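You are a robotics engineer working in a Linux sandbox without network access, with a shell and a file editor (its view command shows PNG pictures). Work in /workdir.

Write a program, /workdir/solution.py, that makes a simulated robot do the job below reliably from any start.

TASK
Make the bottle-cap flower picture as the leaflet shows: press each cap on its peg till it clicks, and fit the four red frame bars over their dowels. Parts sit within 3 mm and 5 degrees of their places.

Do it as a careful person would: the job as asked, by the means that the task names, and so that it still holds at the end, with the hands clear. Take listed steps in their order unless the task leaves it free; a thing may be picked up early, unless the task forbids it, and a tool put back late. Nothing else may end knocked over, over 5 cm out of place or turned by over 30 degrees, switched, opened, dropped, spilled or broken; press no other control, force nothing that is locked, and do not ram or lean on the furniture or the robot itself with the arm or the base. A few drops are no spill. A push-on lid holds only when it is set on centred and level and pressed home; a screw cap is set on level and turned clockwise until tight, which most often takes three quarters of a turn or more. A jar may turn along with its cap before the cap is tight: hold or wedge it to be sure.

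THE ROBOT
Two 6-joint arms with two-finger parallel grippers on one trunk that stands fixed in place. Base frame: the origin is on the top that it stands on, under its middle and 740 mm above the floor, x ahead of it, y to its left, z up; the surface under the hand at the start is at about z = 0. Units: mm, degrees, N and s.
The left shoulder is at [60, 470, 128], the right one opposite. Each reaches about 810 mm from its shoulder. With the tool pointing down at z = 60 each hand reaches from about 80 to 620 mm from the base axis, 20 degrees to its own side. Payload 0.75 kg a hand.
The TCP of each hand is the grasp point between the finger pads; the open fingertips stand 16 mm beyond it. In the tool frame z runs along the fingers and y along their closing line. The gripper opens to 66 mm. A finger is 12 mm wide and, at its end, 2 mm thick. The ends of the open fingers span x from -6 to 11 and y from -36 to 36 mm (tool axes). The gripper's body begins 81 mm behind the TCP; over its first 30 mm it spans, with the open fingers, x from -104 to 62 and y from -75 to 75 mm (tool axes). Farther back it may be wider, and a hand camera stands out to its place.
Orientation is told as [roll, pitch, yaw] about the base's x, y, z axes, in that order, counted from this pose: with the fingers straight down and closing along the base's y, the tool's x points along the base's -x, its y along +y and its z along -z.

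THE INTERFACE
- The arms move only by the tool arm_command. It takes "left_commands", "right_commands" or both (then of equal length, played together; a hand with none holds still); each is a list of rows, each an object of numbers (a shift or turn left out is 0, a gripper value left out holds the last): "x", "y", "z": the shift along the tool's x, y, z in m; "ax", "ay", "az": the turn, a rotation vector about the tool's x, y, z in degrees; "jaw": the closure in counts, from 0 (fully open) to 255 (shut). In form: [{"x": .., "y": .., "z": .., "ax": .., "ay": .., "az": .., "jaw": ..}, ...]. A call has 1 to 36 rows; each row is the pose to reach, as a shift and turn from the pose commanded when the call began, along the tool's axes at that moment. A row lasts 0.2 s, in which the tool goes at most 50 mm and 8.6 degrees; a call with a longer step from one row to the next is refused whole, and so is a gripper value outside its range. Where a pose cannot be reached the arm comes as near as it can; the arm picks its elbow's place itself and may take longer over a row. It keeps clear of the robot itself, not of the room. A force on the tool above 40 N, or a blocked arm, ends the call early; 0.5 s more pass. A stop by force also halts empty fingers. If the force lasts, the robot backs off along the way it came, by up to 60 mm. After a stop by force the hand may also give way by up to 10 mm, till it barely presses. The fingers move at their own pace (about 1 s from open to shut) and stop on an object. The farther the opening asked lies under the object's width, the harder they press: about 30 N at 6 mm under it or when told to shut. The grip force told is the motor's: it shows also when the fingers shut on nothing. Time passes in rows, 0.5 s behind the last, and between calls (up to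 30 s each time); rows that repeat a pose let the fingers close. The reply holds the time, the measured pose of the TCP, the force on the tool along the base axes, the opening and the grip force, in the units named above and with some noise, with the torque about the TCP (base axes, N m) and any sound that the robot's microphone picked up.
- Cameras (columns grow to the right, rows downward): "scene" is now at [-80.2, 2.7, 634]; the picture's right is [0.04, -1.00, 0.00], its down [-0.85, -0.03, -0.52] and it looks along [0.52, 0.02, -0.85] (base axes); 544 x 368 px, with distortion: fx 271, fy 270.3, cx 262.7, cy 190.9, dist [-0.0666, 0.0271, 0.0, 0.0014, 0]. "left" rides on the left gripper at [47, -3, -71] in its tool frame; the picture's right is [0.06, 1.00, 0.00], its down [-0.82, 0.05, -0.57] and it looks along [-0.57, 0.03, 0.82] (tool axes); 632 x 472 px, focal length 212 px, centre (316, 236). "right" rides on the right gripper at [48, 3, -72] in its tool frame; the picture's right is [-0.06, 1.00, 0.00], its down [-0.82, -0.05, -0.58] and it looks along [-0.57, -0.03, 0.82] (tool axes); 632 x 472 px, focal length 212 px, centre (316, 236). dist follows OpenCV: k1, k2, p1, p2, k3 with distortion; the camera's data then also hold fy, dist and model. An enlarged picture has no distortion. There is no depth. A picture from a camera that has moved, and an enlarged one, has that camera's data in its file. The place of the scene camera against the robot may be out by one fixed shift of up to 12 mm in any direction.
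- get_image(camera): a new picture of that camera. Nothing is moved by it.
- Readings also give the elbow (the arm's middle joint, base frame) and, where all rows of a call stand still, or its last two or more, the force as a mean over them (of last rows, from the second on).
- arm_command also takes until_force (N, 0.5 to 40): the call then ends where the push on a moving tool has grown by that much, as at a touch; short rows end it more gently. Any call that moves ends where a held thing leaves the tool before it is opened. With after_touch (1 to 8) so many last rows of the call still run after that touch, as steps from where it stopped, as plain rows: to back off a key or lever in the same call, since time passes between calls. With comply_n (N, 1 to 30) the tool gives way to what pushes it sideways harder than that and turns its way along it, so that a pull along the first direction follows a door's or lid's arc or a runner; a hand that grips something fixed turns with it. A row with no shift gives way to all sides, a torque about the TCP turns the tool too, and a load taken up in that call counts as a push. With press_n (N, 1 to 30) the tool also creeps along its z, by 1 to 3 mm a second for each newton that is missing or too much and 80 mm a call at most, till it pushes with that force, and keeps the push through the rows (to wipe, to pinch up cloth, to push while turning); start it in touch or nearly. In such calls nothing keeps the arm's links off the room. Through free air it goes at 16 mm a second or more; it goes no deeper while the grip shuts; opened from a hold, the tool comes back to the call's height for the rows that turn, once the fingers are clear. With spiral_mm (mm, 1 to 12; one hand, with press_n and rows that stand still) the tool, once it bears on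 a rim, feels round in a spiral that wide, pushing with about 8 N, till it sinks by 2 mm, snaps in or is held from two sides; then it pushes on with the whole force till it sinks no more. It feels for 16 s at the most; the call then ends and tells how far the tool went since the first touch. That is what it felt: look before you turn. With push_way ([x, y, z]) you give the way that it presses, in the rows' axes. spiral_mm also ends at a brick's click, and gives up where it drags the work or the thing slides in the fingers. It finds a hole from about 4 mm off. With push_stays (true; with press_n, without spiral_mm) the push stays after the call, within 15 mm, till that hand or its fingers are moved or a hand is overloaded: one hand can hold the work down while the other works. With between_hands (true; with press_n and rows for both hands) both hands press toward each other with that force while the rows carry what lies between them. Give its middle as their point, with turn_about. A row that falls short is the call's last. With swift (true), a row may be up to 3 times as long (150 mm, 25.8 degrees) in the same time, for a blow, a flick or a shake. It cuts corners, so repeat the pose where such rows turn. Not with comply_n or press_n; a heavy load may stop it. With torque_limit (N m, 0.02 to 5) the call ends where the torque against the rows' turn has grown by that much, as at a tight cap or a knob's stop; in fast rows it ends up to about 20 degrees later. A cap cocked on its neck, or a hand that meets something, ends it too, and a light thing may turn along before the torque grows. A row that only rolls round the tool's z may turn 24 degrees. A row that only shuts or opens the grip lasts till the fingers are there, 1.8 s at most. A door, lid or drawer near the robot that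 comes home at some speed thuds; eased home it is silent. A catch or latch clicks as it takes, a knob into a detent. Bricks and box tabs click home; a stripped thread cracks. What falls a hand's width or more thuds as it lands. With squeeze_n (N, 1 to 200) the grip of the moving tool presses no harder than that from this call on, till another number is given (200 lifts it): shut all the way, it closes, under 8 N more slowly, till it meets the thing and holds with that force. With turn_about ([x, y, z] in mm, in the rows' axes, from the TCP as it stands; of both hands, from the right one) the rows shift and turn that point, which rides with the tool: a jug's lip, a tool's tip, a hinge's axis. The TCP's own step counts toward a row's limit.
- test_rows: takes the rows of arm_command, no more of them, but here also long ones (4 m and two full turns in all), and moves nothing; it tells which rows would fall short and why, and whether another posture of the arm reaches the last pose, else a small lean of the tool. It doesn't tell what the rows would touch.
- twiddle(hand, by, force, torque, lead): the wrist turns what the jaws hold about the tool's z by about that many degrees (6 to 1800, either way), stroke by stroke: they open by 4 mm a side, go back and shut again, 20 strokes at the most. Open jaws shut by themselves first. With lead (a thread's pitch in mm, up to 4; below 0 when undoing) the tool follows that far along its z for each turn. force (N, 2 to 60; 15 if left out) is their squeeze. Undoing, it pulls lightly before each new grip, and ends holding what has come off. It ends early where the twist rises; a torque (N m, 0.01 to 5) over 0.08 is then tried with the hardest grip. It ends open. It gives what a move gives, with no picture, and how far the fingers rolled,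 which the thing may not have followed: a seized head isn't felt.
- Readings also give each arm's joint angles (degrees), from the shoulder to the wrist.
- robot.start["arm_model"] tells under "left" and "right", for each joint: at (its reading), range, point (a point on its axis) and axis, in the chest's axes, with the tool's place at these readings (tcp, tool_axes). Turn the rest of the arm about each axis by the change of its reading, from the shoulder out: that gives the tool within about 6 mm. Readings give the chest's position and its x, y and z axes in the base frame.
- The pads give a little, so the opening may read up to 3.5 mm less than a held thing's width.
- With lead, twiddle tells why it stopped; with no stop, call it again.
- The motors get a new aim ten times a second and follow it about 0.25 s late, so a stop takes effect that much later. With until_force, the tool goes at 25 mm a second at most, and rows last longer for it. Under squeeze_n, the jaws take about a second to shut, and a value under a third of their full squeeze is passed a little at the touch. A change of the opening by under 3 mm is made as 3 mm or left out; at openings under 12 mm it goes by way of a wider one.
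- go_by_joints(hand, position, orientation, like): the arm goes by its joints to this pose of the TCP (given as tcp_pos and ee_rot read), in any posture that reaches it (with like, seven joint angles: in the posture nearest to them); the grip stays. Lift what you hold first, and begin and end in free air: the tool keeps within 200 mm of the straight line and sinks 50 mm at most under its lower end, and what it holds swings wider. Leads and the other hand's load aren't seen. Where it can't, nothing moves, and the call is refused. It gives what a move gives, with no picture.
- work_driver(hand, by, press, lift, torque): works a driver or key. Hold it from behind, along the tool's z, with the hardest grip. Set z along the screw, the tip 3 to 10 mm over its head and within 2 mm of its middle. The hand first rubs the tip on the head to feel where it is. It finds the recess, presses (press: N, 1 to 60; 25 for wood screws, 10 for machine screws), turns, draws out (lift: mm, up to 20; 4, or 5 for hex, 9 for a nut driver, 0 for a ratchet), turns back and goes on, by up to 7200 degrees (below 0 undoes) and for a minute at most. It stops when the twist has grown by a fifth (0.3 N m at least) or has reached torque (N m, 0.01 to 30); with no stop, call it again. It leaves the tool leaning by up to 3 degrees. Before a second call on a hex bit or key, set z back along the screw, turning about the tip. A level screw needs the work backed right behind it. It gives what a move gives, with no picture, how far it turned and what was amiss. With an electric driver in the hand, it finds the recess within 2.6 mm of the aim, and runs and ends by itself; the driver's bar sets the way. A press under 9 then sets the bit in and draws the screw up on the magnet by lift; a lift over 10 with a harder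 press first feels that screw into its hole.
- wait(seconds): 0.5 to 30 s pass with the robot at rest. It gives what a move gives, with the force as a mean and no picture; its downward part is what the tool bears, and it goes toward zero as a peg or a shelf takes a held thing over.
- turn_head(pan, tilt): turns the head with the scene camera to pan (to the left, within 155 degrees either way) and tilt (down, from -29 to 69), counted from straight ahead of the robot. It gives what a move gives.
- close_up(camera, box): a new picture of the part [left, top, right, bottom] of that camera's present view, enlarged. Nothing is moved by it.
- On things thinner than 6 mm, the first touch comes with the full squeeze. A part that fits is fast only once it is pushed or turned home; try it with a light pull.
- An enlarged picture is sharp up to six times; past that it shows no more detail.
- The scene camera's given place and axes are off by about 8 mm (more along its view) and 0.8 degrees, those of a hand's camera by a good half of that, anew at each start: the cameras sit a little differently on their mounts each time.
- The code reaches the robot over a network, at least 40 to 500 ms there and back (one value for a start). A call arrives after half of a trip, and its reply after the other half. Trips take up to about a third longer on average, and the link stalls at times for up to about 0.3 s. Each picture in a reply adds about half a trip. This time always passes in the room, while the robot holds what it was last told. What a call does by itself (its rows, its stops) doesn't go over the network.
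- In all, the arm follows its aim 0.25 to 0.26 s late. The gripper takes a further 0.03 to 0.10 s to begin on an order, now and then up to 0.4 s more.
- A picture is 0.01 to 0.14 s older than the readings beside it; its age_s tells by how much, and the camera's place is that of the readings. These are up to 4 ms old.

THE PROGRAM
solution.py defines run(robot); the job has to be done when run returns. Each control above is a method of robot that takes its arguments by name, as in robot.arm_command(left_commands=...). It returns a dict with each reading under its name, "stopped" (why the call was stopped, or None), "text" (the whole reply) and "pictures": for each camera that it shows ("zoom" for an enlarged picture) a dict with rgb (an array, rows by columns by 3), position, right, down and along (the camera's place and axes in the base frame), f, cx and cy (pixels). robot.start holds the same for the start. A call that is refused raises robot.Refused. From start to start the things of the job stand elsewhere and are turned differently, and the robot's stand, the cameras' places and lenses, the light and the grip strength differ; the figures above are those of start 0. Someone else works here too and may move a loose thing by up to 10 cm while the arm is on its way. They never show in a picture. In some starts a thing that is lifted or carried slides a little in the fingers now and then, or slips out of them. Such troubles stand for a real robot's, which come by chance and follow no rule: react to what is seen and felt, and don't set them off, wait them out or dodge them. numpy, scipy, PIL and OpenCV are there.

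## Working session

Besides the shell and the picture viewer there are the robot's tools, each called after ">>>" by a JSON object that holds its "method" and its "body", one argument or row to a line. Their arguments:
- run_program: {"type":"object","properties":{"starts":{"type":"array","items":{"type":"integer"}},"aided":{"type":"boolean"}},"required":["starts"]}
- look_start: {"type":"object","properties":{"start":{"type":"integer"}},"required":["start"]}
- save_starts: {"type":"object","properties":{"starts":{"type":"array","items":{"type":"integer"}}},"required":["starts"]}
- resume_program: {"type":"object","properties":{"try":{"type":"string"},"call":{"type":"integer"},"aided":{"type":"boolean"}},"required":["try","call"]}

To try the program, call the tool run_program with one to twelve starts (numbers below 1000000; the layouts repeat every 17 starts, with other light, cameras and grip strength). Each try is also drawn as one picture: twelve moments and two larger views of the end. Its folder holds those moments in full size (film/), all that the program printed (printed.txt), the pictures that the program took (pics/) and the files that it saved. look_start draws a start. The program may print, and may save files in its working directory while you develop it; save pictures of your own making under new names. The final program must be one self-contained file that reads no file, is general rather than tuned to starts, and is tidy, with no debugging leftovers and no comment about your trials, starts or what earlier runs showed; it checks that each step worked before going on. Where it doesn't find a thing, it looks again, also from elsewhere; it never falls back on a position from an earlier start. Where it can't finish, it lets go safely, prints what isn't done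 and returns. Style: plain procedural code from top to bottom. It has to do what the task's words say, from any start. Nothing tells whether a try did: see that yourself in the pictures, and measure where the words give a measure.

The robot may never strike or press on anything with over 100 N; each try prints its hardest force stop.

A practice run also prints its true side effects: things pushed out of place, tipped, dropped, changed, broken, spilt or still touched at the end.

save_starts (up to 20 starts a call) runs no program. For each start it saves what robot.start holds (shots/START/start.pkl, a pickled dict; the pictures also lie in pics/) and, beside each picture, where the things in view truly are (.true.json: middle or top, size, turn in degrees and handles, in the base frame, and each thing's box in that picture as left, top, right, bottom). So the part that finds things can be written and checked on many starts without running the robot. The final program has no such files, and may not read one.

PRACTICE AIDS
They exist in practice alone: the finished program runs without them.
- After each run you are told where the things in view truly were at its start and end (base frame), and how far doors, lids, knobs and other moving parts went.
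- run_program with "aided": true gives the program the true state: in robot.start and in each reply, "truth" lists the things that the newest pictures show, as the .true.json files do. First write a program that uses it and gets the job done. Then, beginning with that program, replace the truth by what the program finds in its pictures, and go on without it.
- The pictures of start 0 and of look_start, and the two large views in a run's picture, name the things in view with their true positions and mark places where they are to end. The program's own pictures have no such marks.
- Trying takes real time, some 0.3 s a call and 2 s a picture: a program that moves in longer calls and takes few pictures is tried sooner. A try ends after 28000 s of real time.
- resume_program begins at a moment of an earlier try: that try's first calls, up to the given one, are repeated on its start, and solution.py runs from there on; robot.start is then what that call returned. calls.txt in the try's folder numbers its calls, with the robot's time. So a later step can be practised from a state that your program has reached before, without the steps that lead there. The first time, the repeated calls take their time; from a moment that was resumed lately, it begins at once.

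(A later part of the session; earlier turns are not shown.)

```bash
cd /workdir && ls && ls runs && wc -l src/*.py && cat build.sh && cat src/10_base.py src/15_debug.py
```

```text
__pycache__
build.sh
dev
mm.py
mont.py
pics
runs
shots
solution.py
src
start0
v
002_start1
003_start0
004_start0
005_start0
005_start1
006_start0
007_start0
008_start0
009_start0
009_start1
009_start2
009_start3
009_start4
009_start5
009_start6
009_start7
009_start8
010_start0
011_start0
012_start0
012_start9
013_start1
013_start2
013_start3
013_start7
  157 src/10_base.py
   15 src/15_debug.py
  218 src/20_vision.py
  113 src/25_parts.py
  213 src/30_arm.py
   76 src/40_survey.py
  177 src/50_plan.py
  164 src/60_handle.py
  109 src/90_job.py
 1242 total
#!/bin/bash
cd /workdir; cat src/[0-8]*.py ${1:-src/90*.py} > solution.py; python3 -m py_compile solution.py
"""Bottle-cap flower picture: press 14 caps on their pegs and fit the four frame bars.

Lengths are in mm and angles in radians.  Poses are 4 x 4 matrices.  The board's frame has its
origin on the table under the board's middle, x toward the flowers' heads and y to the left.
"""
from types import SimpleNamespace

import cv2
import numpy as np
from scipy.optimize import least_squares
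from scipy.spatial.transform import Rotation

# ---------------------------------------------------------------- the kit

BOARD_TOP = 15.0
BOARD_HALF = np.array([114.6, 159.5])
RING_R = 21.04
PEG_R, PEG_H = 11.8, 9.0
DOWEL_H = 13.0
CAP_R, CAP_H = 13.8, 13.0
BAR_W, BAR_H, HOLE_R = 18.0, 14.0, 3.25
BAR_LENGTH = {"long": 320.0, "short": 193.0}
BAR_HOLE = {"long": 110.0, "short": 60.0}


def flower(x, y, first_petal):
    turns = np.radians(first_petal - 72 * np.arange(5))
    return [(x, y)] + [(x + 38 * np.cos(a), y + 38 * np.sin(a)) for a in turns]


PEGS = np.array(flower(30, 74, 10) + flower(34, -52, -10) + [(-40, 8), (-42, -112)])

# ---------------------------------------------------------------- geometry

UP = np.array([0.0, 0.0, 1.0])
TOOL_DOWN = np.diag([-1.0, 1.0, -1.0])
inv = np.linalg.inv
norm = np.linalg.norm


def rot_x(a):
    return np.array([[1, 0, 0], [0, np.cos(a), -np.sin(a)], [0, np.sin(a), np.cos(a)]])


def rot_y(a):
    return np.array([[np.cos(a), 0, np.sin(a)], [0, 1, 0], [-np.sin(a), 0, np.cos(a)]])


def rot_z(a):
    return np.array([[np.cos(a), -np.sin(a), 0], [np.sin(a), np.cos(a), 0], [0, 0, 1]])


def pose(position=(0, 0, 0), rotation=np.eye(3)):
    T = np.eye(4)
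    T[:3, :3], T[:3, 3] = rotation, position
    return T


def from_vector(v):
    return pose(v[:3], cv2.Rodrigues(np.array(v[3:], float))[0])


def to_vector(T):
    return np.r_[T[:3, 3], Rotation.from_matrix(T[:3, :3]).as_rotvec()]


def apply(T, points):
    return np.asarray(points, float) @ T[:3, :3].T + T[:3, 3]


def raised(T, height):
    return pose([0, 0, height]) @ T


def between(A, B, share):
    turn = Rotation.from_matrix(A[:3, :3].T @ B[:3, :3]).as_rotvec()
    return pose(A[:3, 3] + share * (B[:3, 3] - A[:3, 3]), A[:3, :3] @ cv2.Rodrigues(share * turn)[0])


def angle_between(A, B):
    return np.arccos(np.clip((np.trace(A[:3, :3].T @ B[:3, :3]) - 1) / 2, -1, 1))


def heading(T):
    return np.arctan2(T[1, 0], T[0, 0])


def levelled(T, z=0.0):
    return pose([*T[:2, 3], z], rot_z(heading(T)))


def wrap(angle, period=2 * np.pi):
    return (angle + period / 2) % period - period / 2


def circle(count):
    t = np.linspace(0, 2 * np.pi, count, endpoint=False)
    return np.c_[np.cos(t), np.sin(t), 0 * t]


def hand_axes(yaw, lean=0.0):
    """Fingers down, the camera looking toward yaw; lean tips the fingers that way."""
    return rot_z(yaw) @ rot_y(-lean) @ TOOL_DOWN


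# ---------------------------------------------------------------- the arms' kinematics

SHOULDER = np.array([60.0, 470.0, 128.0])
UPPER_ARM = np.array([59.55, 0.0, 300.0])
FOREARM, WRIST_TO_TCP = 300.0, 199.7
JOINT_LOW = np.radians([-150, -75, 22, -80, 8, -168])
JOINT_HIGH = np.radians([150, 66, 168, 80, 120, 168])


def chain(side, q):
    """The tool's pose as the motors read it, with a point on each joint's axis and the axes."""
    R = rot_z(-side * q[0])
    shoulder, across = SHOULDER * [1, side, 1], R[:, 1]
    elbow = shoulder + R @ rot_y(q[1]) @ UPPER_ARM
    R = R @ rot_y(q[1] + q[2] - np.pi / 2)
    wrist = elbow + FOREARM * R[:, 0]
    R = R @ rot_x(-side * q[3])
    axes = [-side * UP, across, across, -side * R[:, 0], R[:, 1]]
    R = R @ rot_y(q[4]) @ rot_x(-side * q[5])
    T = pose(wrist + WRIST_TO_TCP * R[:, 0], R @ rot_y(np.pi / 2))
    return T, np.array([shoulder, shoulder, elbow, wrist, wrist, wrist]), np.array(axes + [-side * R[:, 0]])


def solve_joints(side, T):
    """Joint angles, elbow up, for a tool pose; beyond its reach the arm is stretched out."""
    w = T[:3, 3] - WRIST_TO_TCP * T[:3, 2] - SHOULDER * [1, side, 1]
    upper, offset = norm(UPPER_ARM), np.arctan2(UPPER_ARM[0], UPPER_ARM[2])
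    waist = np.arctan2(w[1], w[0])
    bend = np.arccos(np.clip((w @ w - upper ** 2 - FOREARM ** 2) / (2 * upper * FOREARM), -1, 1))
    rise = np.arctan2(w[2], norm(w[:2])) + np.arctan2(FOREARM * np.sin(bend), upper + FOREARM * np.cos(bend))
    M = (rot_z(waist) @ rot_y(bend - rise)).T @ T[:3, :3] @ rot_y(-np.pi / 2)
    return np.array([-side * waist, np.pi / 2 - rise - offset, bend + offset,
                     -side * np.arctan2(M[1, 0], -M[2, 0]), np.arccos(np.clip(M[0, 0], -1, 1)),
                     -side * np.arctan2(M[0, 1], M[0, 2])])


def jacobian(side, q):
    T, points, axes = chain(side, q)
    return np.vstack([np.cross(axes, T[:3, 3] - points).T, axes.T])


def weight_torques(side, q):
    """The torques (N m) that the arm's own weight puts on its joints."""
    T, points, axes = chain(side, q)
    masses = [(2, 0.8, 0.3 * points[1] + 0.7 * points[2]), (3, 0.75, (points[2] + points[3]) / 2),
              (6, 0.9, apply(T, [-10, 0, -110]))]
    torques = np.zeros(6)
    for last, kg, at in masses:
        torques[:last] -= 9.81e-3 * kg * (np.cross(at - points, UP) * axes).sum(1)[:last]
    return torques


import pickle, time  #dbg
LOG, TRACE, ROBOT = [], [], []  #dbg
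def V(T): return to_vector(T) * [1, 1, 1, 57.3, 57.3, 57.3]  #dbg
def trace(*a):  #dbg
    TRACE.append(f"[{ROBOT[0].calls}] " + " ".join(str(np.round(x, 2).tolist()).replace(", ", " ") if isinstance(x, (float, np.ndarray, np.floating)) else str(x) for x in a))  #dbg
class Counted:  #dbg
    def __init__(s, r): s.r, s.calls, s.start, s.Refused = r, 0, r.start, r.Refused; ROBOT.append(s)  #dbg
    def __getattr__(s, n):  #dbg
        def f(*a, **k):  #dbg
            s.calls += 1  #dbg
            return getattr(s.r, n)(*a, **k)  #dbg
        return f  #dbg
def dump():  #dbg
    open("trace.txt", "w").write("\n".join(TRACE) + "\n"); pickle.dump(LOG, open("log.pkl", "wb"))  #dbg
DEBUG = False  #dbg
```

```bash
cd /workdir && cat src/20_vision.py src/25_parts.py
```

```text
# ---------------------------------------------------------------- pictures and edges


def make_view(picture):
    axes = np.c_[picture["right"], picture["down"], picture["along"]]
    u, _, v = np.linalg.svd(axes)
    image = cv2.GaussianBlur(np.asarray(picture["rgb"], np.float32), (0, 0), 0.7)
    return SimpleNamespace(told=pose(picture["position"], u @ v), f=picture["f"], image=image,
                           centre=np.array([picture["cx"], picture["cy"]]) - 0.5,
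                           size=np.array(image.shape[1::-1]))


def pixels(view, points):
    """Project points that are given in the camera's frame."""
    return view.centre + view.f * points[..., :2] / np.maximum(points[..., 2:], 1e-3)


def in_view(view, points, margin=0):
    uv = pixels(view, points)
    return (points[..., 2] > 12) & (uv > margin).all(-1) & (uv < view.size - 1 - margin).all(-1)


def sample(image, uv):
    grid = np.asarray(uv, np.float32).reshape(len(uv), -1, 2)
    colours = cv2.remap(image, grid[..., 0], grid[..., 1], cv2.INTER_LINEAR, borderMode=cv2.BORDER_REPLICATE)
    return colours.reshape(*uv.shape[:-1], -1)


def logs(colours):
    return np.log(colours + 6)


def find_edges(view, X, points, along, outward, reach, accept):
    """Seek an outline within reach (mm) of where the pose X (thing to camera) puts it.

    accept(inside, outside) judges the colours on an edge's two sides.  Returns the points whose
    edge was found, with its pixel and normal, and how many points lay in view.
    """
    seen = in_view(view, apply(X, points), 4)
    points, along, outward = points[seen], along[seen], outward[seen]
    if not len(points):
        return SimpleNamespace(view=view, points=points, uv=np.zeros((0, 2)), normal=np.zeros((0, 2)), tried=0)
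    Q = apply(X, points)
    uv = pixels(view, Q)
    tangent = pixels(view, apply(X, points + 0.05 * along)) - uv
    normal = tangent[:, ::-1] * [1, -1] / (norm(tangent, axis=1, keepdims=True) + 1e-12)
    normal *= np.sign(((pixels(view, apply(X, points + 0.05 * outward)) - uv) * normal).sum(1, keepdims=True))
    reach = np.clip(reach * view.f / Q[:, 2:], 1.5, 90)
    gap = 5
    steps = np.arange(-int(2 * reach.max()) - gap - 1, int(2 * reach.max()) + gap + 2) * 0.5
    profile = sample(view.image, uv[:, None] + steps[:, None] * normal[:, None])
    inside, outside, steps = profile[:, :-2 * gap], profile[:, 2 * gap:], steps[gap:-gap]
    change = (outside - inside) / (norm(outside - inside, axis=2, keepdims=True) + 1e-6)
    slope = ((profile[:, gap + 1:1 - gap] - profile[:, gap - 1:-1 - gap]) * change).sum(2)
    good = accept(inside, outside) & (abs(steps) <= reach)
    good[:, 1:-1] &= (slope[:, 1:-1] >= slope[:, :-2]) & (slope[:, 1:-1] > slope[:, 2:])
    good[:, [0, -1]] = False
    score = np.where(good, slope * (1 - 0.5 * (steps / reach) ** 2), 0)
    k = np.nonzero(score.max(1) > 1.5)[0]
    j = score.argmax(1)[k]
    before, peak, after = slope[k, j - 1], slope[k, j], slope[k, j + 1]
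    shift = steps[j] + 0.25 * (before - after) / np.minimum(before - 2 * peak + after, -1e-6)
    return SimpleNamespace(view=view, points=points[k], uv=uv[k] + shift[:, None] * normal[k],
                           normal=normal[k], tried=len(points))


def fit_outline(outline, guess, spread, reaches, start=None):
    """Fit a pose (thing to camera) to the edges that outline(pose, reach) finds.

    spread tells how far guess may be off, as shifts along and turns about the thing's own axes.
    """
    X = guess if start is None else start
    for reach in reaches:
        found = outline(X, reach)
        for _ in range(4):
            info = np.diag(1 / np.square(spread))
            pull = -info @ to_vector(inv(guess) @ X)
            misses = []
            for e in found:
                Q = apply(X, e.points)
                per_mm = e.view.f / Q[:, 2]
                miss = ((pixels(e.view, Q) - e.uv) * e.normal).sum(1)
                G = np.c_[e.normal, -(e.normal * Q[:, :2]).sum(1) / Q[:, 2]] * per_mm[:, None] @ X[:3, :3]
                J = np.c_[G, np.cross(e.points, G)]
                scale = np.maximum(0.4 * reach * per_mm, 0.4)
                weight = 1 / (scale * (1 + (miss / scale) ** 2)) ** 2
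                info = info + J.T @ (J * weight[:, None])
                pull = pull - J.T @ (miss * weight)
                misses.append(abs(miss) / np.maximum(0.55 * reach * per_mm, 0.9))
            X = X @ from_vector(np.linalg.solve(info, pull))
    hits = np.array([(m < 1).sum() for m in misses])
    tried = np.array([e.tried for e in found])
    return SimpleNamespace(X=X, cover=inv(info), hits=hits.sum(), share=hits.sum() / max(tried.sum(), 1),
                           shares=hits / np.maximum(tried, 1), found=found)


def flatten(view, camera, low, high, cell, z):
    """The picture laid out on the level z, rows along x and columns along y, and what it covers."""
    x, y = np.meshgrid(np.arange(low[0], high[0], cell), np.arange(low[1], high[1], cell), indexing="ij")
    Q = apply(inv(camera), np.stack([x, y, 0 * x + z], -1))
    return sample(view.image, pixels(view, Q)), in_view(view, Q)


# ---------------------------------------------------------------- the board


def is_pale(colours):
    l = logs(colours)
    return (abs(l[..., 0] - l[..., 1]) < 0.27) & (abs(l[..., 2] - l[..., 1]) < 0.22)


def ring_edge(inside, outside):
    d = logs(inside) - logs(outside)
    return (d[..., 1] < -0.2) & (d[..., 2] - d[..., 1] > 0.13) & (d[..., 0] - d[..., 1] > 0.06) & is_pale(outside)


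def rim_edge(inside, outside):
    d = logs(outside) - logs(inside)
    return (d[..., 2] < -0.2) & (d[..., 1] > -1.4) & (d[..., 0] - d[..., 1] < 0.45) & is_pale(inside)


def board_marks():
    """Points and outward directions of the printed rings and of the board's rim."""
    outward = np.tile(circle(60), (len(PEGS), 1))
    rings = np.c_[np.repeat(PEGS, 60, 0), np.full(len(outward), BOARD_TOP)] + RING_R * outward
    free = (norm(rings[:, None, :2] - PEGS, axis=2) < RING_R + 1.5).sum(1) < 2
    sides = np.repeat(circle(4).round(), 60, 0)
    run = np.tile(np.linspace(-0.98, 0.98, 60), 4)[:, None] * np.cross(UP, sides)
    rim = (sides + run) * np.r_[BOARD_HALF, 0] + BOARD_TOP * UP
    return [(rings[free], outward[free], ring_edge), (rim, sides, rim_edge)]


BOARD_MARKS = board_marks()


def track_board(view, guess, reaches=(5, 2.5, 1.2, 0.7), capped=(), spread=(40, 40, 30, 0.1, 0.1, 0.2)):
    """The board's pose in the camera's frame; capped lists the pegs that carry a cap."""
    eye = inv(guess)[:3, 3]
    radii = np.where(np.isin(np.arange(len(PEGS)), capped), CAP_R, PEG_R) + 1
    marks = []
    for points, outward, accept in BOARD_MARKS:
        clear = np.ones(len(points), bool)
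        for z in (CAP_H / 2, CAP_H):
            sight = points + (eye - points) * z / (eye[2] - BOARD_TOP)
            clear &= (norm(sight[:, None, :2] - PEGS, axis=2) > radii).all(1)
        marks.append((points[clear], outward[clear], accept))

    def outline(X, reach):
        return [find_edges(view, X, p, np.cross(UP, n), n, reach, accept) for p, n, accept in marks]

    return fit_outline(outline, guess, spread, reaches)


def search_board(view, camera, centre, capped=()):
    """Find the board anywhere round centre, given a rough pose of the camera."""
    cell, half = 3, 260
    low = np.asarray(centre[:2]) - half
    image, seen = flatten(view, camera, low, low + 2 * half, cell, BOARD_TOP)
    l = logs(image)
    purple = (l[..., 0] - l[..., 1] > 0.07) & (l[..., 2] - l[..., 1] > 0.12) & (image.max(2) > 45) & seen
    purple = cv2.GaussianBlur(purple.astype(np.float32), (0, 0), 1.2)
    x, y = np.mgrid[-44:45, -44:45] * cell
    guesses = []
    for yaw in np.radians(np.arange(-24, 25, 4)):
        pegs = PEGS @ rot_z(yaw)[:2, :2].T
        d = np.hypot(x[..., None] - pegs[:, 0], y[..., None] - pegs[:, 1]).min(2)
        pattern = np.select([d < 10, d < RING_R, d < RING_R + 15], [-0.3, 1, -0.6], 0).astype(np.float32)
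        score = cv2.filter2D(purple, -1, pattern, borderType=cv2.BORDER_CONSTANT)
        at = low + cell * np.array(np.unravel_index(score.argmax(), score.shape))
        guesses.append((score.max(), inv(camera) @ pose([*at, 0], rot_z(yaw))))
    guesses.sort(key=lambda g: -g[0])
    best = None
    for tilt in ([0, 0], [0.05, 0], [-0.05, 0], [0, 0.05], [0, -0.05]):
        for _, guess in guesses[:3]:
            fit = track_board(view, guess @ from_vector([0, 0, 0, *tilt, 0]), (10, 6, 3, 1.5, 0.7), capped)
            if best is None or fit.hits > best.hits:
                best = fit
            if best.share > 0.6 and best.hits > 200:
                return best
    return best if best.share > 0.4 and best.hits > 150 else None


# ---------------------------------------------------------------- the fingers

TIP = 16.0
FINGER_EDGES = [([7.9, -0.1, 16.14], [-1.9, -0.18, 15.86], [0, -1, 0]),
                ([7.89, 1.63, 16.14], [11.97, 10.59, -4], [1, 0, 0.5]),
                ([-1.9, -0.18, 15.86], [-8.82, 1.78, -4], [-0.3, -1, 0])]


def finger_edge(inside, outside):
    return (outside.sum(-1) > 1.7 * inside.sum(-1)) & (inside.max(-1) < 100) & is_pale(outside)


def fit_fingers(shots, mount):
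    """The camera's pose in the tool's frame, from views of the fingers at known openings."""
    def outline(X, reach):
        found = []
        for view, width in shots:
            for mirror in ([1, 1, 1], [1, -1, 1]):
                for a, b, outward in FINGER_EDGES:
                    points = (np.linspace(a, b, 20)[2:-2] + [0, width / 2, 0]) * mirror
                    along = np.tile(points[1] - points[0], (len(points), 1))
                    found.append(find_edges(view, X, points, along, 0 * along + np.multiply(outward, mirror),
                                            reach, finger_edge))
        return found

    best = None
    for shift in np.vstack([np.zeros(3), 5 * np.eye(3), -5 * np.eye(3)]):
        fit = fit_outline(outline, inv(mount), [6, 6, 6, 0.005, 0.005, 0.005], (9, 6, 4, 2, 1, 0.5),
                          inv(mount) @ pose(shift))
        if best is None or fit.hits > best.hits:
            best = fit
        if best.share > 0.7:
            break
    return best


# ---------------------------------------------------------------- caps and bars in pictures

COLOURS = ("yellow", "violet", "white")


def tints(colours):
    l = logs(colours)
    return l[..., 0] - l[..., 1], l[..., 2] - l[..., 1]


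def has_colour(kind, colours):
    red, blue = tints(colours)
    if kind == "violet":
        return (blue > 0.55) & (red > 0.1) & (red < blue + 0.1)
    if kind == "yellow":
        return (blue < -0.7) & (red < 0.6)
    if kind == "white":
        return is_pale(colours)
    return (red > 0.33) & (blue > -0.2 - 0.15 * red) & (red > blue + 0.22)


def strength(kind, colours):
    """A measure that is higher on such a part than on what lies round it."""
    red, blue = tints(colours)
    return {"violet": blue, "yellow": -blue, "white": 1.5 * logs(colours)[..., 1]}.get(kind, red)


def outline_points(kind):
    """Points round a part's underside, for keeping it clear of things."""
    if kind in COLOURS:
        return CAP_R * circle(8)
    return np.array([(x * BAR_LENGTH[kind] / 2, y * BAR_W / 2, 0) for x in np.linspace(-1, 1, 11) for y in (1, -1)])


def cap_outline(kind, eye):
    """Points, directions and outward directions of a cap's outline as seen from eye."""
    rounding = 2.4 if kind == "violet" else 1.7
    outward = circle(72)
    out = outward @ eye - CAP_R
    tilt = np.arctan2(np.maximum(-out, 0), eye[2] - CAP_H)[:, None]
    top = (CAP_R - rounding + rounding * np.cos(tilt)) * outward + (CAP_H - rounding + rounding * np.sin(tilt)) * UP
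    points = np.where(out[:, None] > 0, CAP_R * outward, top)
    return points, np.cross(UP, outward), outward


def bar_outline(kind, eye):
    """The same for a bar's long sides, its ends and its two holes."""
    half, parts = np.array([BAR_LENGTH[kind] / 2, BAR_W / 2, 0]), []
    for axis, count in ((1, 60), (0, 12)):
        outward = np.repeat([np.eye(3)[axis], -np.eye(3)[axis]], count, 0)
        along = np.cross(UP, outward)
        points = (outward + np.tile(np.linspace(-0.85, 0.85, count), 2)[:, None] * along) * half
        points[((eye - points) * outward).sum(1) < 0, 2] = BAR_H
        parts.append((points, along, outward))
    outward = np.tile(circle(24), (2, 1))
    centres = np.repeat([[BAR_HOLE[kind], 0, BAR_H], [-BAR_HOLE[kind], 0, BAR_H]], 24, 0)
    return parts + [(centres + HOLE_R * outward, np.cross(UP, outward), -outward)]


def fit_part(view, kind, guess, spread, reaches, start=None):
    """A part's pose in the camera's frame; its origin is the middle of its underside."""
    def border(inside, outside):
        return has_colour(kind, inside) & (strength(kind, inside) > strength(kind, outside) + 0.17)

    def hole(inside, outside):
        return has_colour(kind, inside) & (logs(outside)[..., 0] < logs(inside)[..., 0] - 0.15)

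    def outline(X, reach):
        eye = inv(X)[:3, 3]
        if kind in COLOURS:
            return [find_edges(view, X, *cap_outline(kind, eye), reach, border)]
        sides, ends, holes = bar_outline(kind, eye)
        return [find_edges(view, X, *sides, reach, border), find_edges(view, X, *ends, reach, border),
                find_edges(view, X, *holes, min(reach, 3), hole)]

    return fit_outline(outline, guess, spread, reaches, start)


def blobs(mask, low, cell):
    count, labels = cv2.connectedComponents(mask.astype(np.uint8))
    return [low + cell * np.argwhere(labels == i) for i in np.nonzero(np.bincount(labels.ravel()) > 200 / cell ** 2)[0] if i]


def find_parts(view, camera, low, high, on_table):
    """The caps and bars that lie between the corners low and high, where on_table(x, y) allows."""
    cell, found = 2, []
    image, seen = flatten(view, camera, low, high, cell, CAP_H / 2)
    seen &= on_table(*np.meshgrid(np.arange(low[0], high[0], cell), np.arange(low[1], high[1], cell), indexing="ij"))
    if seen.sum() < 500:
        return found
    light = logs(image)[..., 1]
    level = np.percentile(light[seen], 65)
    plain = np.where(seen & is_pale(image) & (light > level - 0.7), light, level)
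    bright = light > cv2.medianBlur((40 * plain).astype(np.uint8), 35) / 40 + 0.27
    for colour in COLOURS + ("red",):
        mask = seen & has_colour(colour, image) & (bright if colour == "white" else True)
        for blob in blobs(cv2.morphologyEx(mask.astype(np.uint8), cv2.MORPH_OPEN, np.ones((3, 3))), low, cell):
            middle = blob.mean(0)
            way = np.linalg.svd(blob - middle, full_matrices=False)[2][0]
            run = (blob - middle) @ way
            kind = colour if colour != "red" else min(BAR_LENGTH, key=lambda k: abs(BAR_LENGTH[k] + 8 - np.ptp(run)))
            if abs(np.ptp(run) - BAR_LENGTH.get(kind, 2 * CAP_R) - 4) > 20:
                continue
            guess = pose([*middle + way * (run.max() + run.min()) / 2, 0], rot_z(np.arctan2(way[1], way[0])))
            spread = [8, 8, 0.01, 1e-4, 1e-4, 1e-4] if kind in COLOURS else [8, 8, 10, 1e-4, 1e-4, 0.05]
            fit = fit_part(view, kind, inv(camera) @ guess, spread, (6, 3, 2))
            whole = in_view(view, apply(fit.X, outline_points(kind)), 3).all()
            if DEBUG and kind not in COLOURS: print(kind, middle.round(), np.ptp(run).round(), fit.shares, whole, (camera @ fit.X)[2, 3].round(1))  #dbg
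            if whole and (fit.share > 0.75 if kind in COLOURS else fit.shares.min() > 0.4 and fit.shares.mean() > 0.65):
                found.append(SimpleNamespace(kind=kind, pose=levelled(camera @ fit.X), share=fit.share))
    return found
```

```bash
cd /workdir && cat src/30_arm.py src/40_survey.py
```

```text
# ---------------------------------------------------------------- moving the arms

SAG = np.radians([0, 0.15, 0.14, 0, 0, 0])
FRICTION = np.radians([0.33, 0.87, 0.52, 0.2, 0.25, 0.38])
GIVE = np.radians([0.19, 0.19, 0.2, 0.75, 0.75, 1.8])
LEVER = np.array([500, 500, 350, 200, 200, 120])
OPEN = 66.0


class Setback(Exception):
    """A step did not work; the job may go on with a fresh attempt."""


def make_arm(job, name, side):
    arm = SimpleNamespace(job=job, name=name, side=side, offsets=np.zeros(6), base=np.eye(4), command=None,
                          extra=np.zeros((3, 6)), sightings=[], parked=False, heard="", load=None)
    note(arm, job.robot.start)
    arm.mount = inv(chain(side, arm.q)[0]) @ make_view(job.robot.start["pictures"][name]).told
    return arm


def note(arm, reply):
    axes = Rotation.from_euler("xyz", reply[arm.name + "_ee_rot"], degrees=True).as_matrix() @ TOOL_DOWN
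    arm.q = solve_joints(arm.side, pose(reply[arm.name + "_tcp_pos"], axes))
    arm.width = reply[arm.name + "_width"]
    arm.force = np.array(reply[arm.name + "_force"])
    arm.reply = reply
    arm.heard += " ".join(line for line in reply["text"].splitlines() if line.startswith("heard"))


def tool(arm, q=None):
    """Where the tool truly is."""
    return arm.base @ chain(arm.side, (arm.q if q is None else q) + arm.offsets)[0]


def camera(arm):
    return tool(arm) @ arm.mount


def joints(arm, T):
    """The joint readings at which the tool is truly at T."""
    return solve_joints(arm.side, inv(arm.base) @ T) - arm.offsets


def reachable(arm, T, margin=0.0):
    q = joints(arm, T)
    return bool((q > JOINT_LOW + margin).all() and (q < JOINT_HIGH - margin).all())


def aim(arm, q, way=0):
    """The joint command that brings the soft joints to q, each sliding the given way."""
    way = np.zeros(6, int) + way
    return q - SAG * weight_torques(arm.side, q) + way * FRICTION + arm.extra[way, np.arange(6)]


def jump(arm, T):
    """Go by the joints; this also fixes what the commanded pose is."""
    command = chain(arm.side, aim(arm, joints(arm, T)))[0]
    angles = Rotation.from_matrix(command[:3, :3] @ TOOL_DOWN).as_euler("xyz", degrees=True)
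    note(arm, arm.job.robot.go_by_joints(hand=arm.name, position=command[:3, 3].tolist(), orientation=angles.tolist(),
                                         like=list(arm.reply[arm.name + "_joint angles"])))
    arm.command, arm.parked = command, False


def send(arm, commands, width=None, **options):
    """Play joint commands as rows, splitting steps that are too long."""
    poses = [arm.command]
    for q in commands:
        last, T = poses[-1], chain(arm.side, q)[0]
        count = 1 + int(max(norm(T[:3, 3] - last[:3, 3]) / 48, angle_between(last, T) / np.radians(8.3)))
        poses += [between(last, T, (i + 1) / count) for i in range(count)]
    arm.parked = False
    for first in range(1, len(poses), 36):
        rows = []
        for T in poses[first:first + 36]:
            v = to_vector(inv(arm.command) @ T)
            rows.append(dict(zip(("x", "y", "z", "ax", "ay", "az"), np.r_[v[:3] / 1000, np.degrees(v[3:])].tolist())))
            if width is not None:
                rows[-1]["jaw"] = int(round(255 * (1 - width / OPEN)))
        note(arm, arm.job.robot.arm_command(**{arm.name + "_commands": rows}, **options))
        arm.command = poses[first + len(rows) - 1]
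        if arm.reply["stopped"]:
            arm.command = chain(arm.side, aim(arm, arm.q))[0]
            raise Setback(f"the {arm.name} arm was stopped: {arm.reply['stopped']}")


def grip(arm, width):
    """Set the opening while the arm rests in the middle of its friction."""
    send(arm, [aim(arm, arm.q)])
    note(arm, arm.job.robot.arm_command(**{arm.name + "_commands": [{"jaw": int(round(255 * (1 - width / OPEN)))}] * 2}))


def follow(arm, path, width=None):
    """Run through joint readings, leading each joint by its friction."""
    commands, way, last = [], np.zeros(6, int), arm.q
    for q in path:
        way = np.where(abs(q - last) * LEVER > 0.1, np.sign(q - last), way).astype(int)
        commands.append(aim(arm, q, way))
        last = q
    send(arm, commands + commands[-1:], width)
    return way


def eased(count):
    return (1 - np.cos(np.pi * np.arange(1, count + 1) / count)) / 2


def move(arm, goal, pace=25.0, width=None):
    """Go to goal in a straight line, at about pace mm a row."""
    start = tool(arm)
    count = 1 + int(max(norm(goal[:3, 3] - start[:3, 3]) / pace, angle_between(start, goal) / np.radians(5)))
    return follow(arm, [joints(arm, between(start, goal, s)) for s in eased(count + 1)], width)


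def settle(arm, goal, tolerance=0.6, points=((0, 0, TIP),), slack=1.3):
    """Nudge the arm till the given points of the tool are level with where goal puts them.

    Their height may be off by slack.  The last millimetres are left to the wrist, which is finer.
    """
    for attempt in range(9):
        now, start = tool(arm), arm.q
        error = apply(goal, points) - apply(now, points)
        miss = norm(error[:, :2], axis=1).max()
        if (miss < tolerance and abs(error[:, 2]).max() < slack) or attempt == 8:
            return miss
        step = joints(arm, goal) - start
        if miss < 2 and abs(error[:, 2]).max() < slack and angle_between(now, goal) < 0.015:
            axes = chain(arm.side, start + arm.offsets)[2][3:] @ arm.base[:3, :3].T
            wrist = now[:3, 3] - WRIST_TO_TCP * now[:3, 2]
            J = np.vstack([np.cross(axes, p - wrist)[:, :2].T for p in apply(now, points)])
            step = np.r_[0, 0, 0, np.linalg.solve(J.T @ J + 15 ** 2 * np.eye(3), J.T @ error[:, :2].ravel())]
        way = np.where(abs(step) * LEVER > 0.35 * tolerance, np.sign(step), 0).astype(int)
        send(arm, [aim(arm, start + step * abs(way) * s, way) for s in (0, 0.5, 1, 1)])
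        arm.extra[way, np.arange(6)] += 0.4 * abs(way) * np.clip(start + step - arm.q, -0.004, 0.004)
        arm.extra[1:] = np.clip(arm.extra[1:], -FRICTION, FRICTION)
        arm.extra[0] = arm.extra[1:].mean(0)


def push(arm, goal, newtons):
    """Press straight down with about that force while the tool stays over goal."""
    q = joints(arm, goal)
    send(arm, [aim(arm, q, [0, 1, 0, 0, 0, 0]) - GIVE * newtons * jacobian(arm.side, q)[2] / 1000] * 4)


def look(arm, box=None):
    robot = arm.job.robot
    if box is None:
        return make_view(robot.get_image(camera=arm.name)["pictures"][arm.name])
    return make_view(robot.close_up(camera=arm.name, box=[int(b) for b in box])["pictures"]["zoom"])


def park_pose(arm):
    return pose([300, 500 * arm.side, 240], hand_axes(0))


# ---------------------------------------------------------------- calibration

FINGER_BOX = (190, 120, 442, 308)


def calibrate(arm):
    """Fit the joints' zero errors and the arm's footing to all sightings of the board."""
    spread = np.r_[np.radians([0.01, 0.6, 0.6, 6, 3, 3]), 20, 20, 1.5, np.radians([0.04, 0.04, 4]),
                   0.3, 0.3, 0.3, np.radians([0.25, 0.25, 0.25])]

    def misfit(z):
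        x = z * spread
        base, mount = from_vector(x[6:12]), arm.seen_mount @ from_vector(x[12:])
        errors = [to_vector(inv(seen) @ base @ chain(arm.side, q + x[:6])[0] @ mount) for q, seen in arm.sightings]
        return np.r_[(np.array(errors) / [0.5, 0.5, 0.5, 0.0025, 0.0025, 0.0025]).ravel(), z]

    fit = least_squares(misfit, getattr(arm, "solution", np.zeros(len(spread))), max_nfev=10)
    arm.solution, x = fit.x, fit.x * spread
    arm.offsets, arm.base, arm.mount = x[:6], from_vector(x[6:12]), arm.seen_mount @ from_vector(x[12:])
    return np.sqrt(np.mean(fit.fun ** 2))


def sight_board(arm, view):
    """The camera's true pose, told by the board in this view, or None."""
    job = arm.job
    fit = track_board(view, inv(camera(arm)) @ job.board, capped=job.capped)
    if fit.share < 0.45 or fit.hits < 150:
        fit = search_board(view, camera(arm), job.board[:3, 3], job.capped)
    return None if fit is None else job.board @ inv(fit.X)


def get_to_know(arm):
    """Look at the fingers and at the board from several postures to learn where the hand truly is."""
    job, side = arm.job, arm.side
    arm.seen_mount = arm.mount
    stations = [(-50, 90, 150, 55, 0), (-60, 20, 95, 0, 0), (-40, 190, 110, 95, -10), (10, 40, 90, 130, 10),
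                (-110, 110, 90, 20, -15), (-40, 230, 130, 10, 0)]
    for number, (x, y, z, yaw, lean) in enumerate(stations):
        goal = job.board @ pose([x, side * y, z], hand_axes(np.radians(-side * yaw), np.radians(lean)))
        if not reachable(arm, goal):
            continue
        move(arm, goal, 30)
        if number == 1:
            shots = []
            for width in (20, OPEN):
                grip(arm, width)
                shots.append((look(arm, FINGER_BOX), arm.width))
            fit = fit_fingers(shots, arm.mount)
            trace(arm.name, "fingers", fit.share, V(inv(fit.X) @ inv(arm.mount)))  #dbg
            arm.seen_mount = inv(fit.X)
        seen = sight_board(arm, look(arm))
        if seen is not None:
            arm.sightings.append((arm.q, seen))
            rms = calibrate(arm)
    LOG.append(("calib", side, arm.sightings, arm.seen_mount, arm.offsets, arm.base, arm.mount, job.board, job.eye))  #dbg
    trace(arm.name, len(arm.sightings), rms, np.degrees(arm.offsets), V(arm.base))  #dbg


# ---------------------------------------------------------------- surveying the table

TABLE_LOW, TABLE_HIGH = np.array([-60, -660]), np.array([780, 680])


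def zoom_on(job, xs, ys):
    """An enlarged picture of a patch of the table from the scene camera."""
    uv = pixels(job.overview, apply(inv(job.eye), [[x, y, 0] for x in xs for y in ys]))
    box = np.r_[np.maximum(uv.min(0), 0), np.minimum(uv.max(0), job.overview.size)]
    return make_view(job.robot.close_up(camera="scene", box=[int(b) for b in box])["pictures"]["zoom"])


def find_board(job):
    """Turn the head till the board is seen; this also tells where the scene camera truly is."""
    for pan, tilt in ((0, 55), (0, 62), (12, 50), (-12, 50)):
        job.robot.turn_head(pan=pan, tilt=tilt)
        job.overview = make_view(job.robot.get_image(camera="scene")["pictures"]["scene"])
        job.eye = job.overview.told
        view = zoom_on(job, (100, 600), (-250, 250))
        fit = search_board(view, view.told, (330, 0))
        if fit is not None:
            job.board = levelled(view.told @ fit.X)
            job.eye = job.board @ inv(fit.X)
            return True
    return False


def find_leaflets(job, view):
    """The x of the leaflets' foot behind the board, and the y of their right-hand end."""
    low = job.board[:2, 3] + [140, -270]
    image, seen = flatten(view, job.eye, low, low + [150, 400], 2, 0)
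    light = logs(image)[..., 1]
    profile = np.median(light[:, 100:], axis=1)
    foot = np.argmax((profile[4:] - profile[:-4])[:-6]) + 2
    margin = light[foot + 2:foot + 5].mean(0) > profile[foot - 2:foot + 4].mean()
    return low + 2 * np.array([foot, np.argmax(margin)])


def on_table(job, x, y):
    local = apply(inv(job.board), np.stack([x, y, 0 * x], -1))
    on_board = (abs(local[..., :2]) < BOARD_HALF + 4).all(-1)
    return ~on_board & ~((x > job.leaflets[0] - 2) & (y > job.leaflets[1] - 10 - 0.4 * (x - job.leaflets[0])))


def find_clutter(job, view):
    """Spots on the table that are coloured by something other than the kit."""
    cell = 6
    image, seen = flatten(view, job.eye, TABLE_LOW, TABLE_HIGH, cell, 0)
    spots = TABLE_LOW + cell * np.argwhere(seen)
    red, blue = (t[seen] - np.median(t[seen]) for t in tints(image))
    spots = spots[(np.hypot(red, blue) > 0.3) & on_table(job, *spots.T)]
    local = apply(inv(job.board), np.c_[spots, np.zeros(len(spots))])
    spots = spots[(abs(local[:, :2]) > BOARD_HALF + 35).any(1)]
    return spots[(gaps(spots, np.array([footprint(p) for p in job.parts]).reshape(-1, 6)) > 24).all(1)]


def survey(job):
    """Park both arms and list the parts that lie loose on the table."""
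    for arm in job.arms:
        park(arm)
    x, y = job.board[:2, 3]
    views = [zoom_on(job, (x - 260, x + 290), (y - 290, y + 290)), zoom_on(job, (-20, x + 230), (100, 620)),
             zoom_on(job, (-20, x + 350), (-620, -100))]
    fit = search_board(views[0], job.eye, (x, y), job.capped)
    if fit is not None:
        job.board = levelled(job.eye @ fit.X)
    job.leaflets = job.leaflets if job.leaflets is not None else find_leaflets(job, views[0])
    found = [p for view in views
             for p in find_parts(view, job.eye, TABLE_LOW, TABLE_HIGH, lambda x, y: on_table(job, x, y))]
    job.parts = []
    for part in sorted(found, key=lambda p: -p.share):
        if all(norm(part.pose[:2, 3] - p.pose[:2, 3]) > 18 for p in job.parts):
            job.parts.append(part)
    job.clutter = np.vstack([find_clutter(job, view) for view in views])
```

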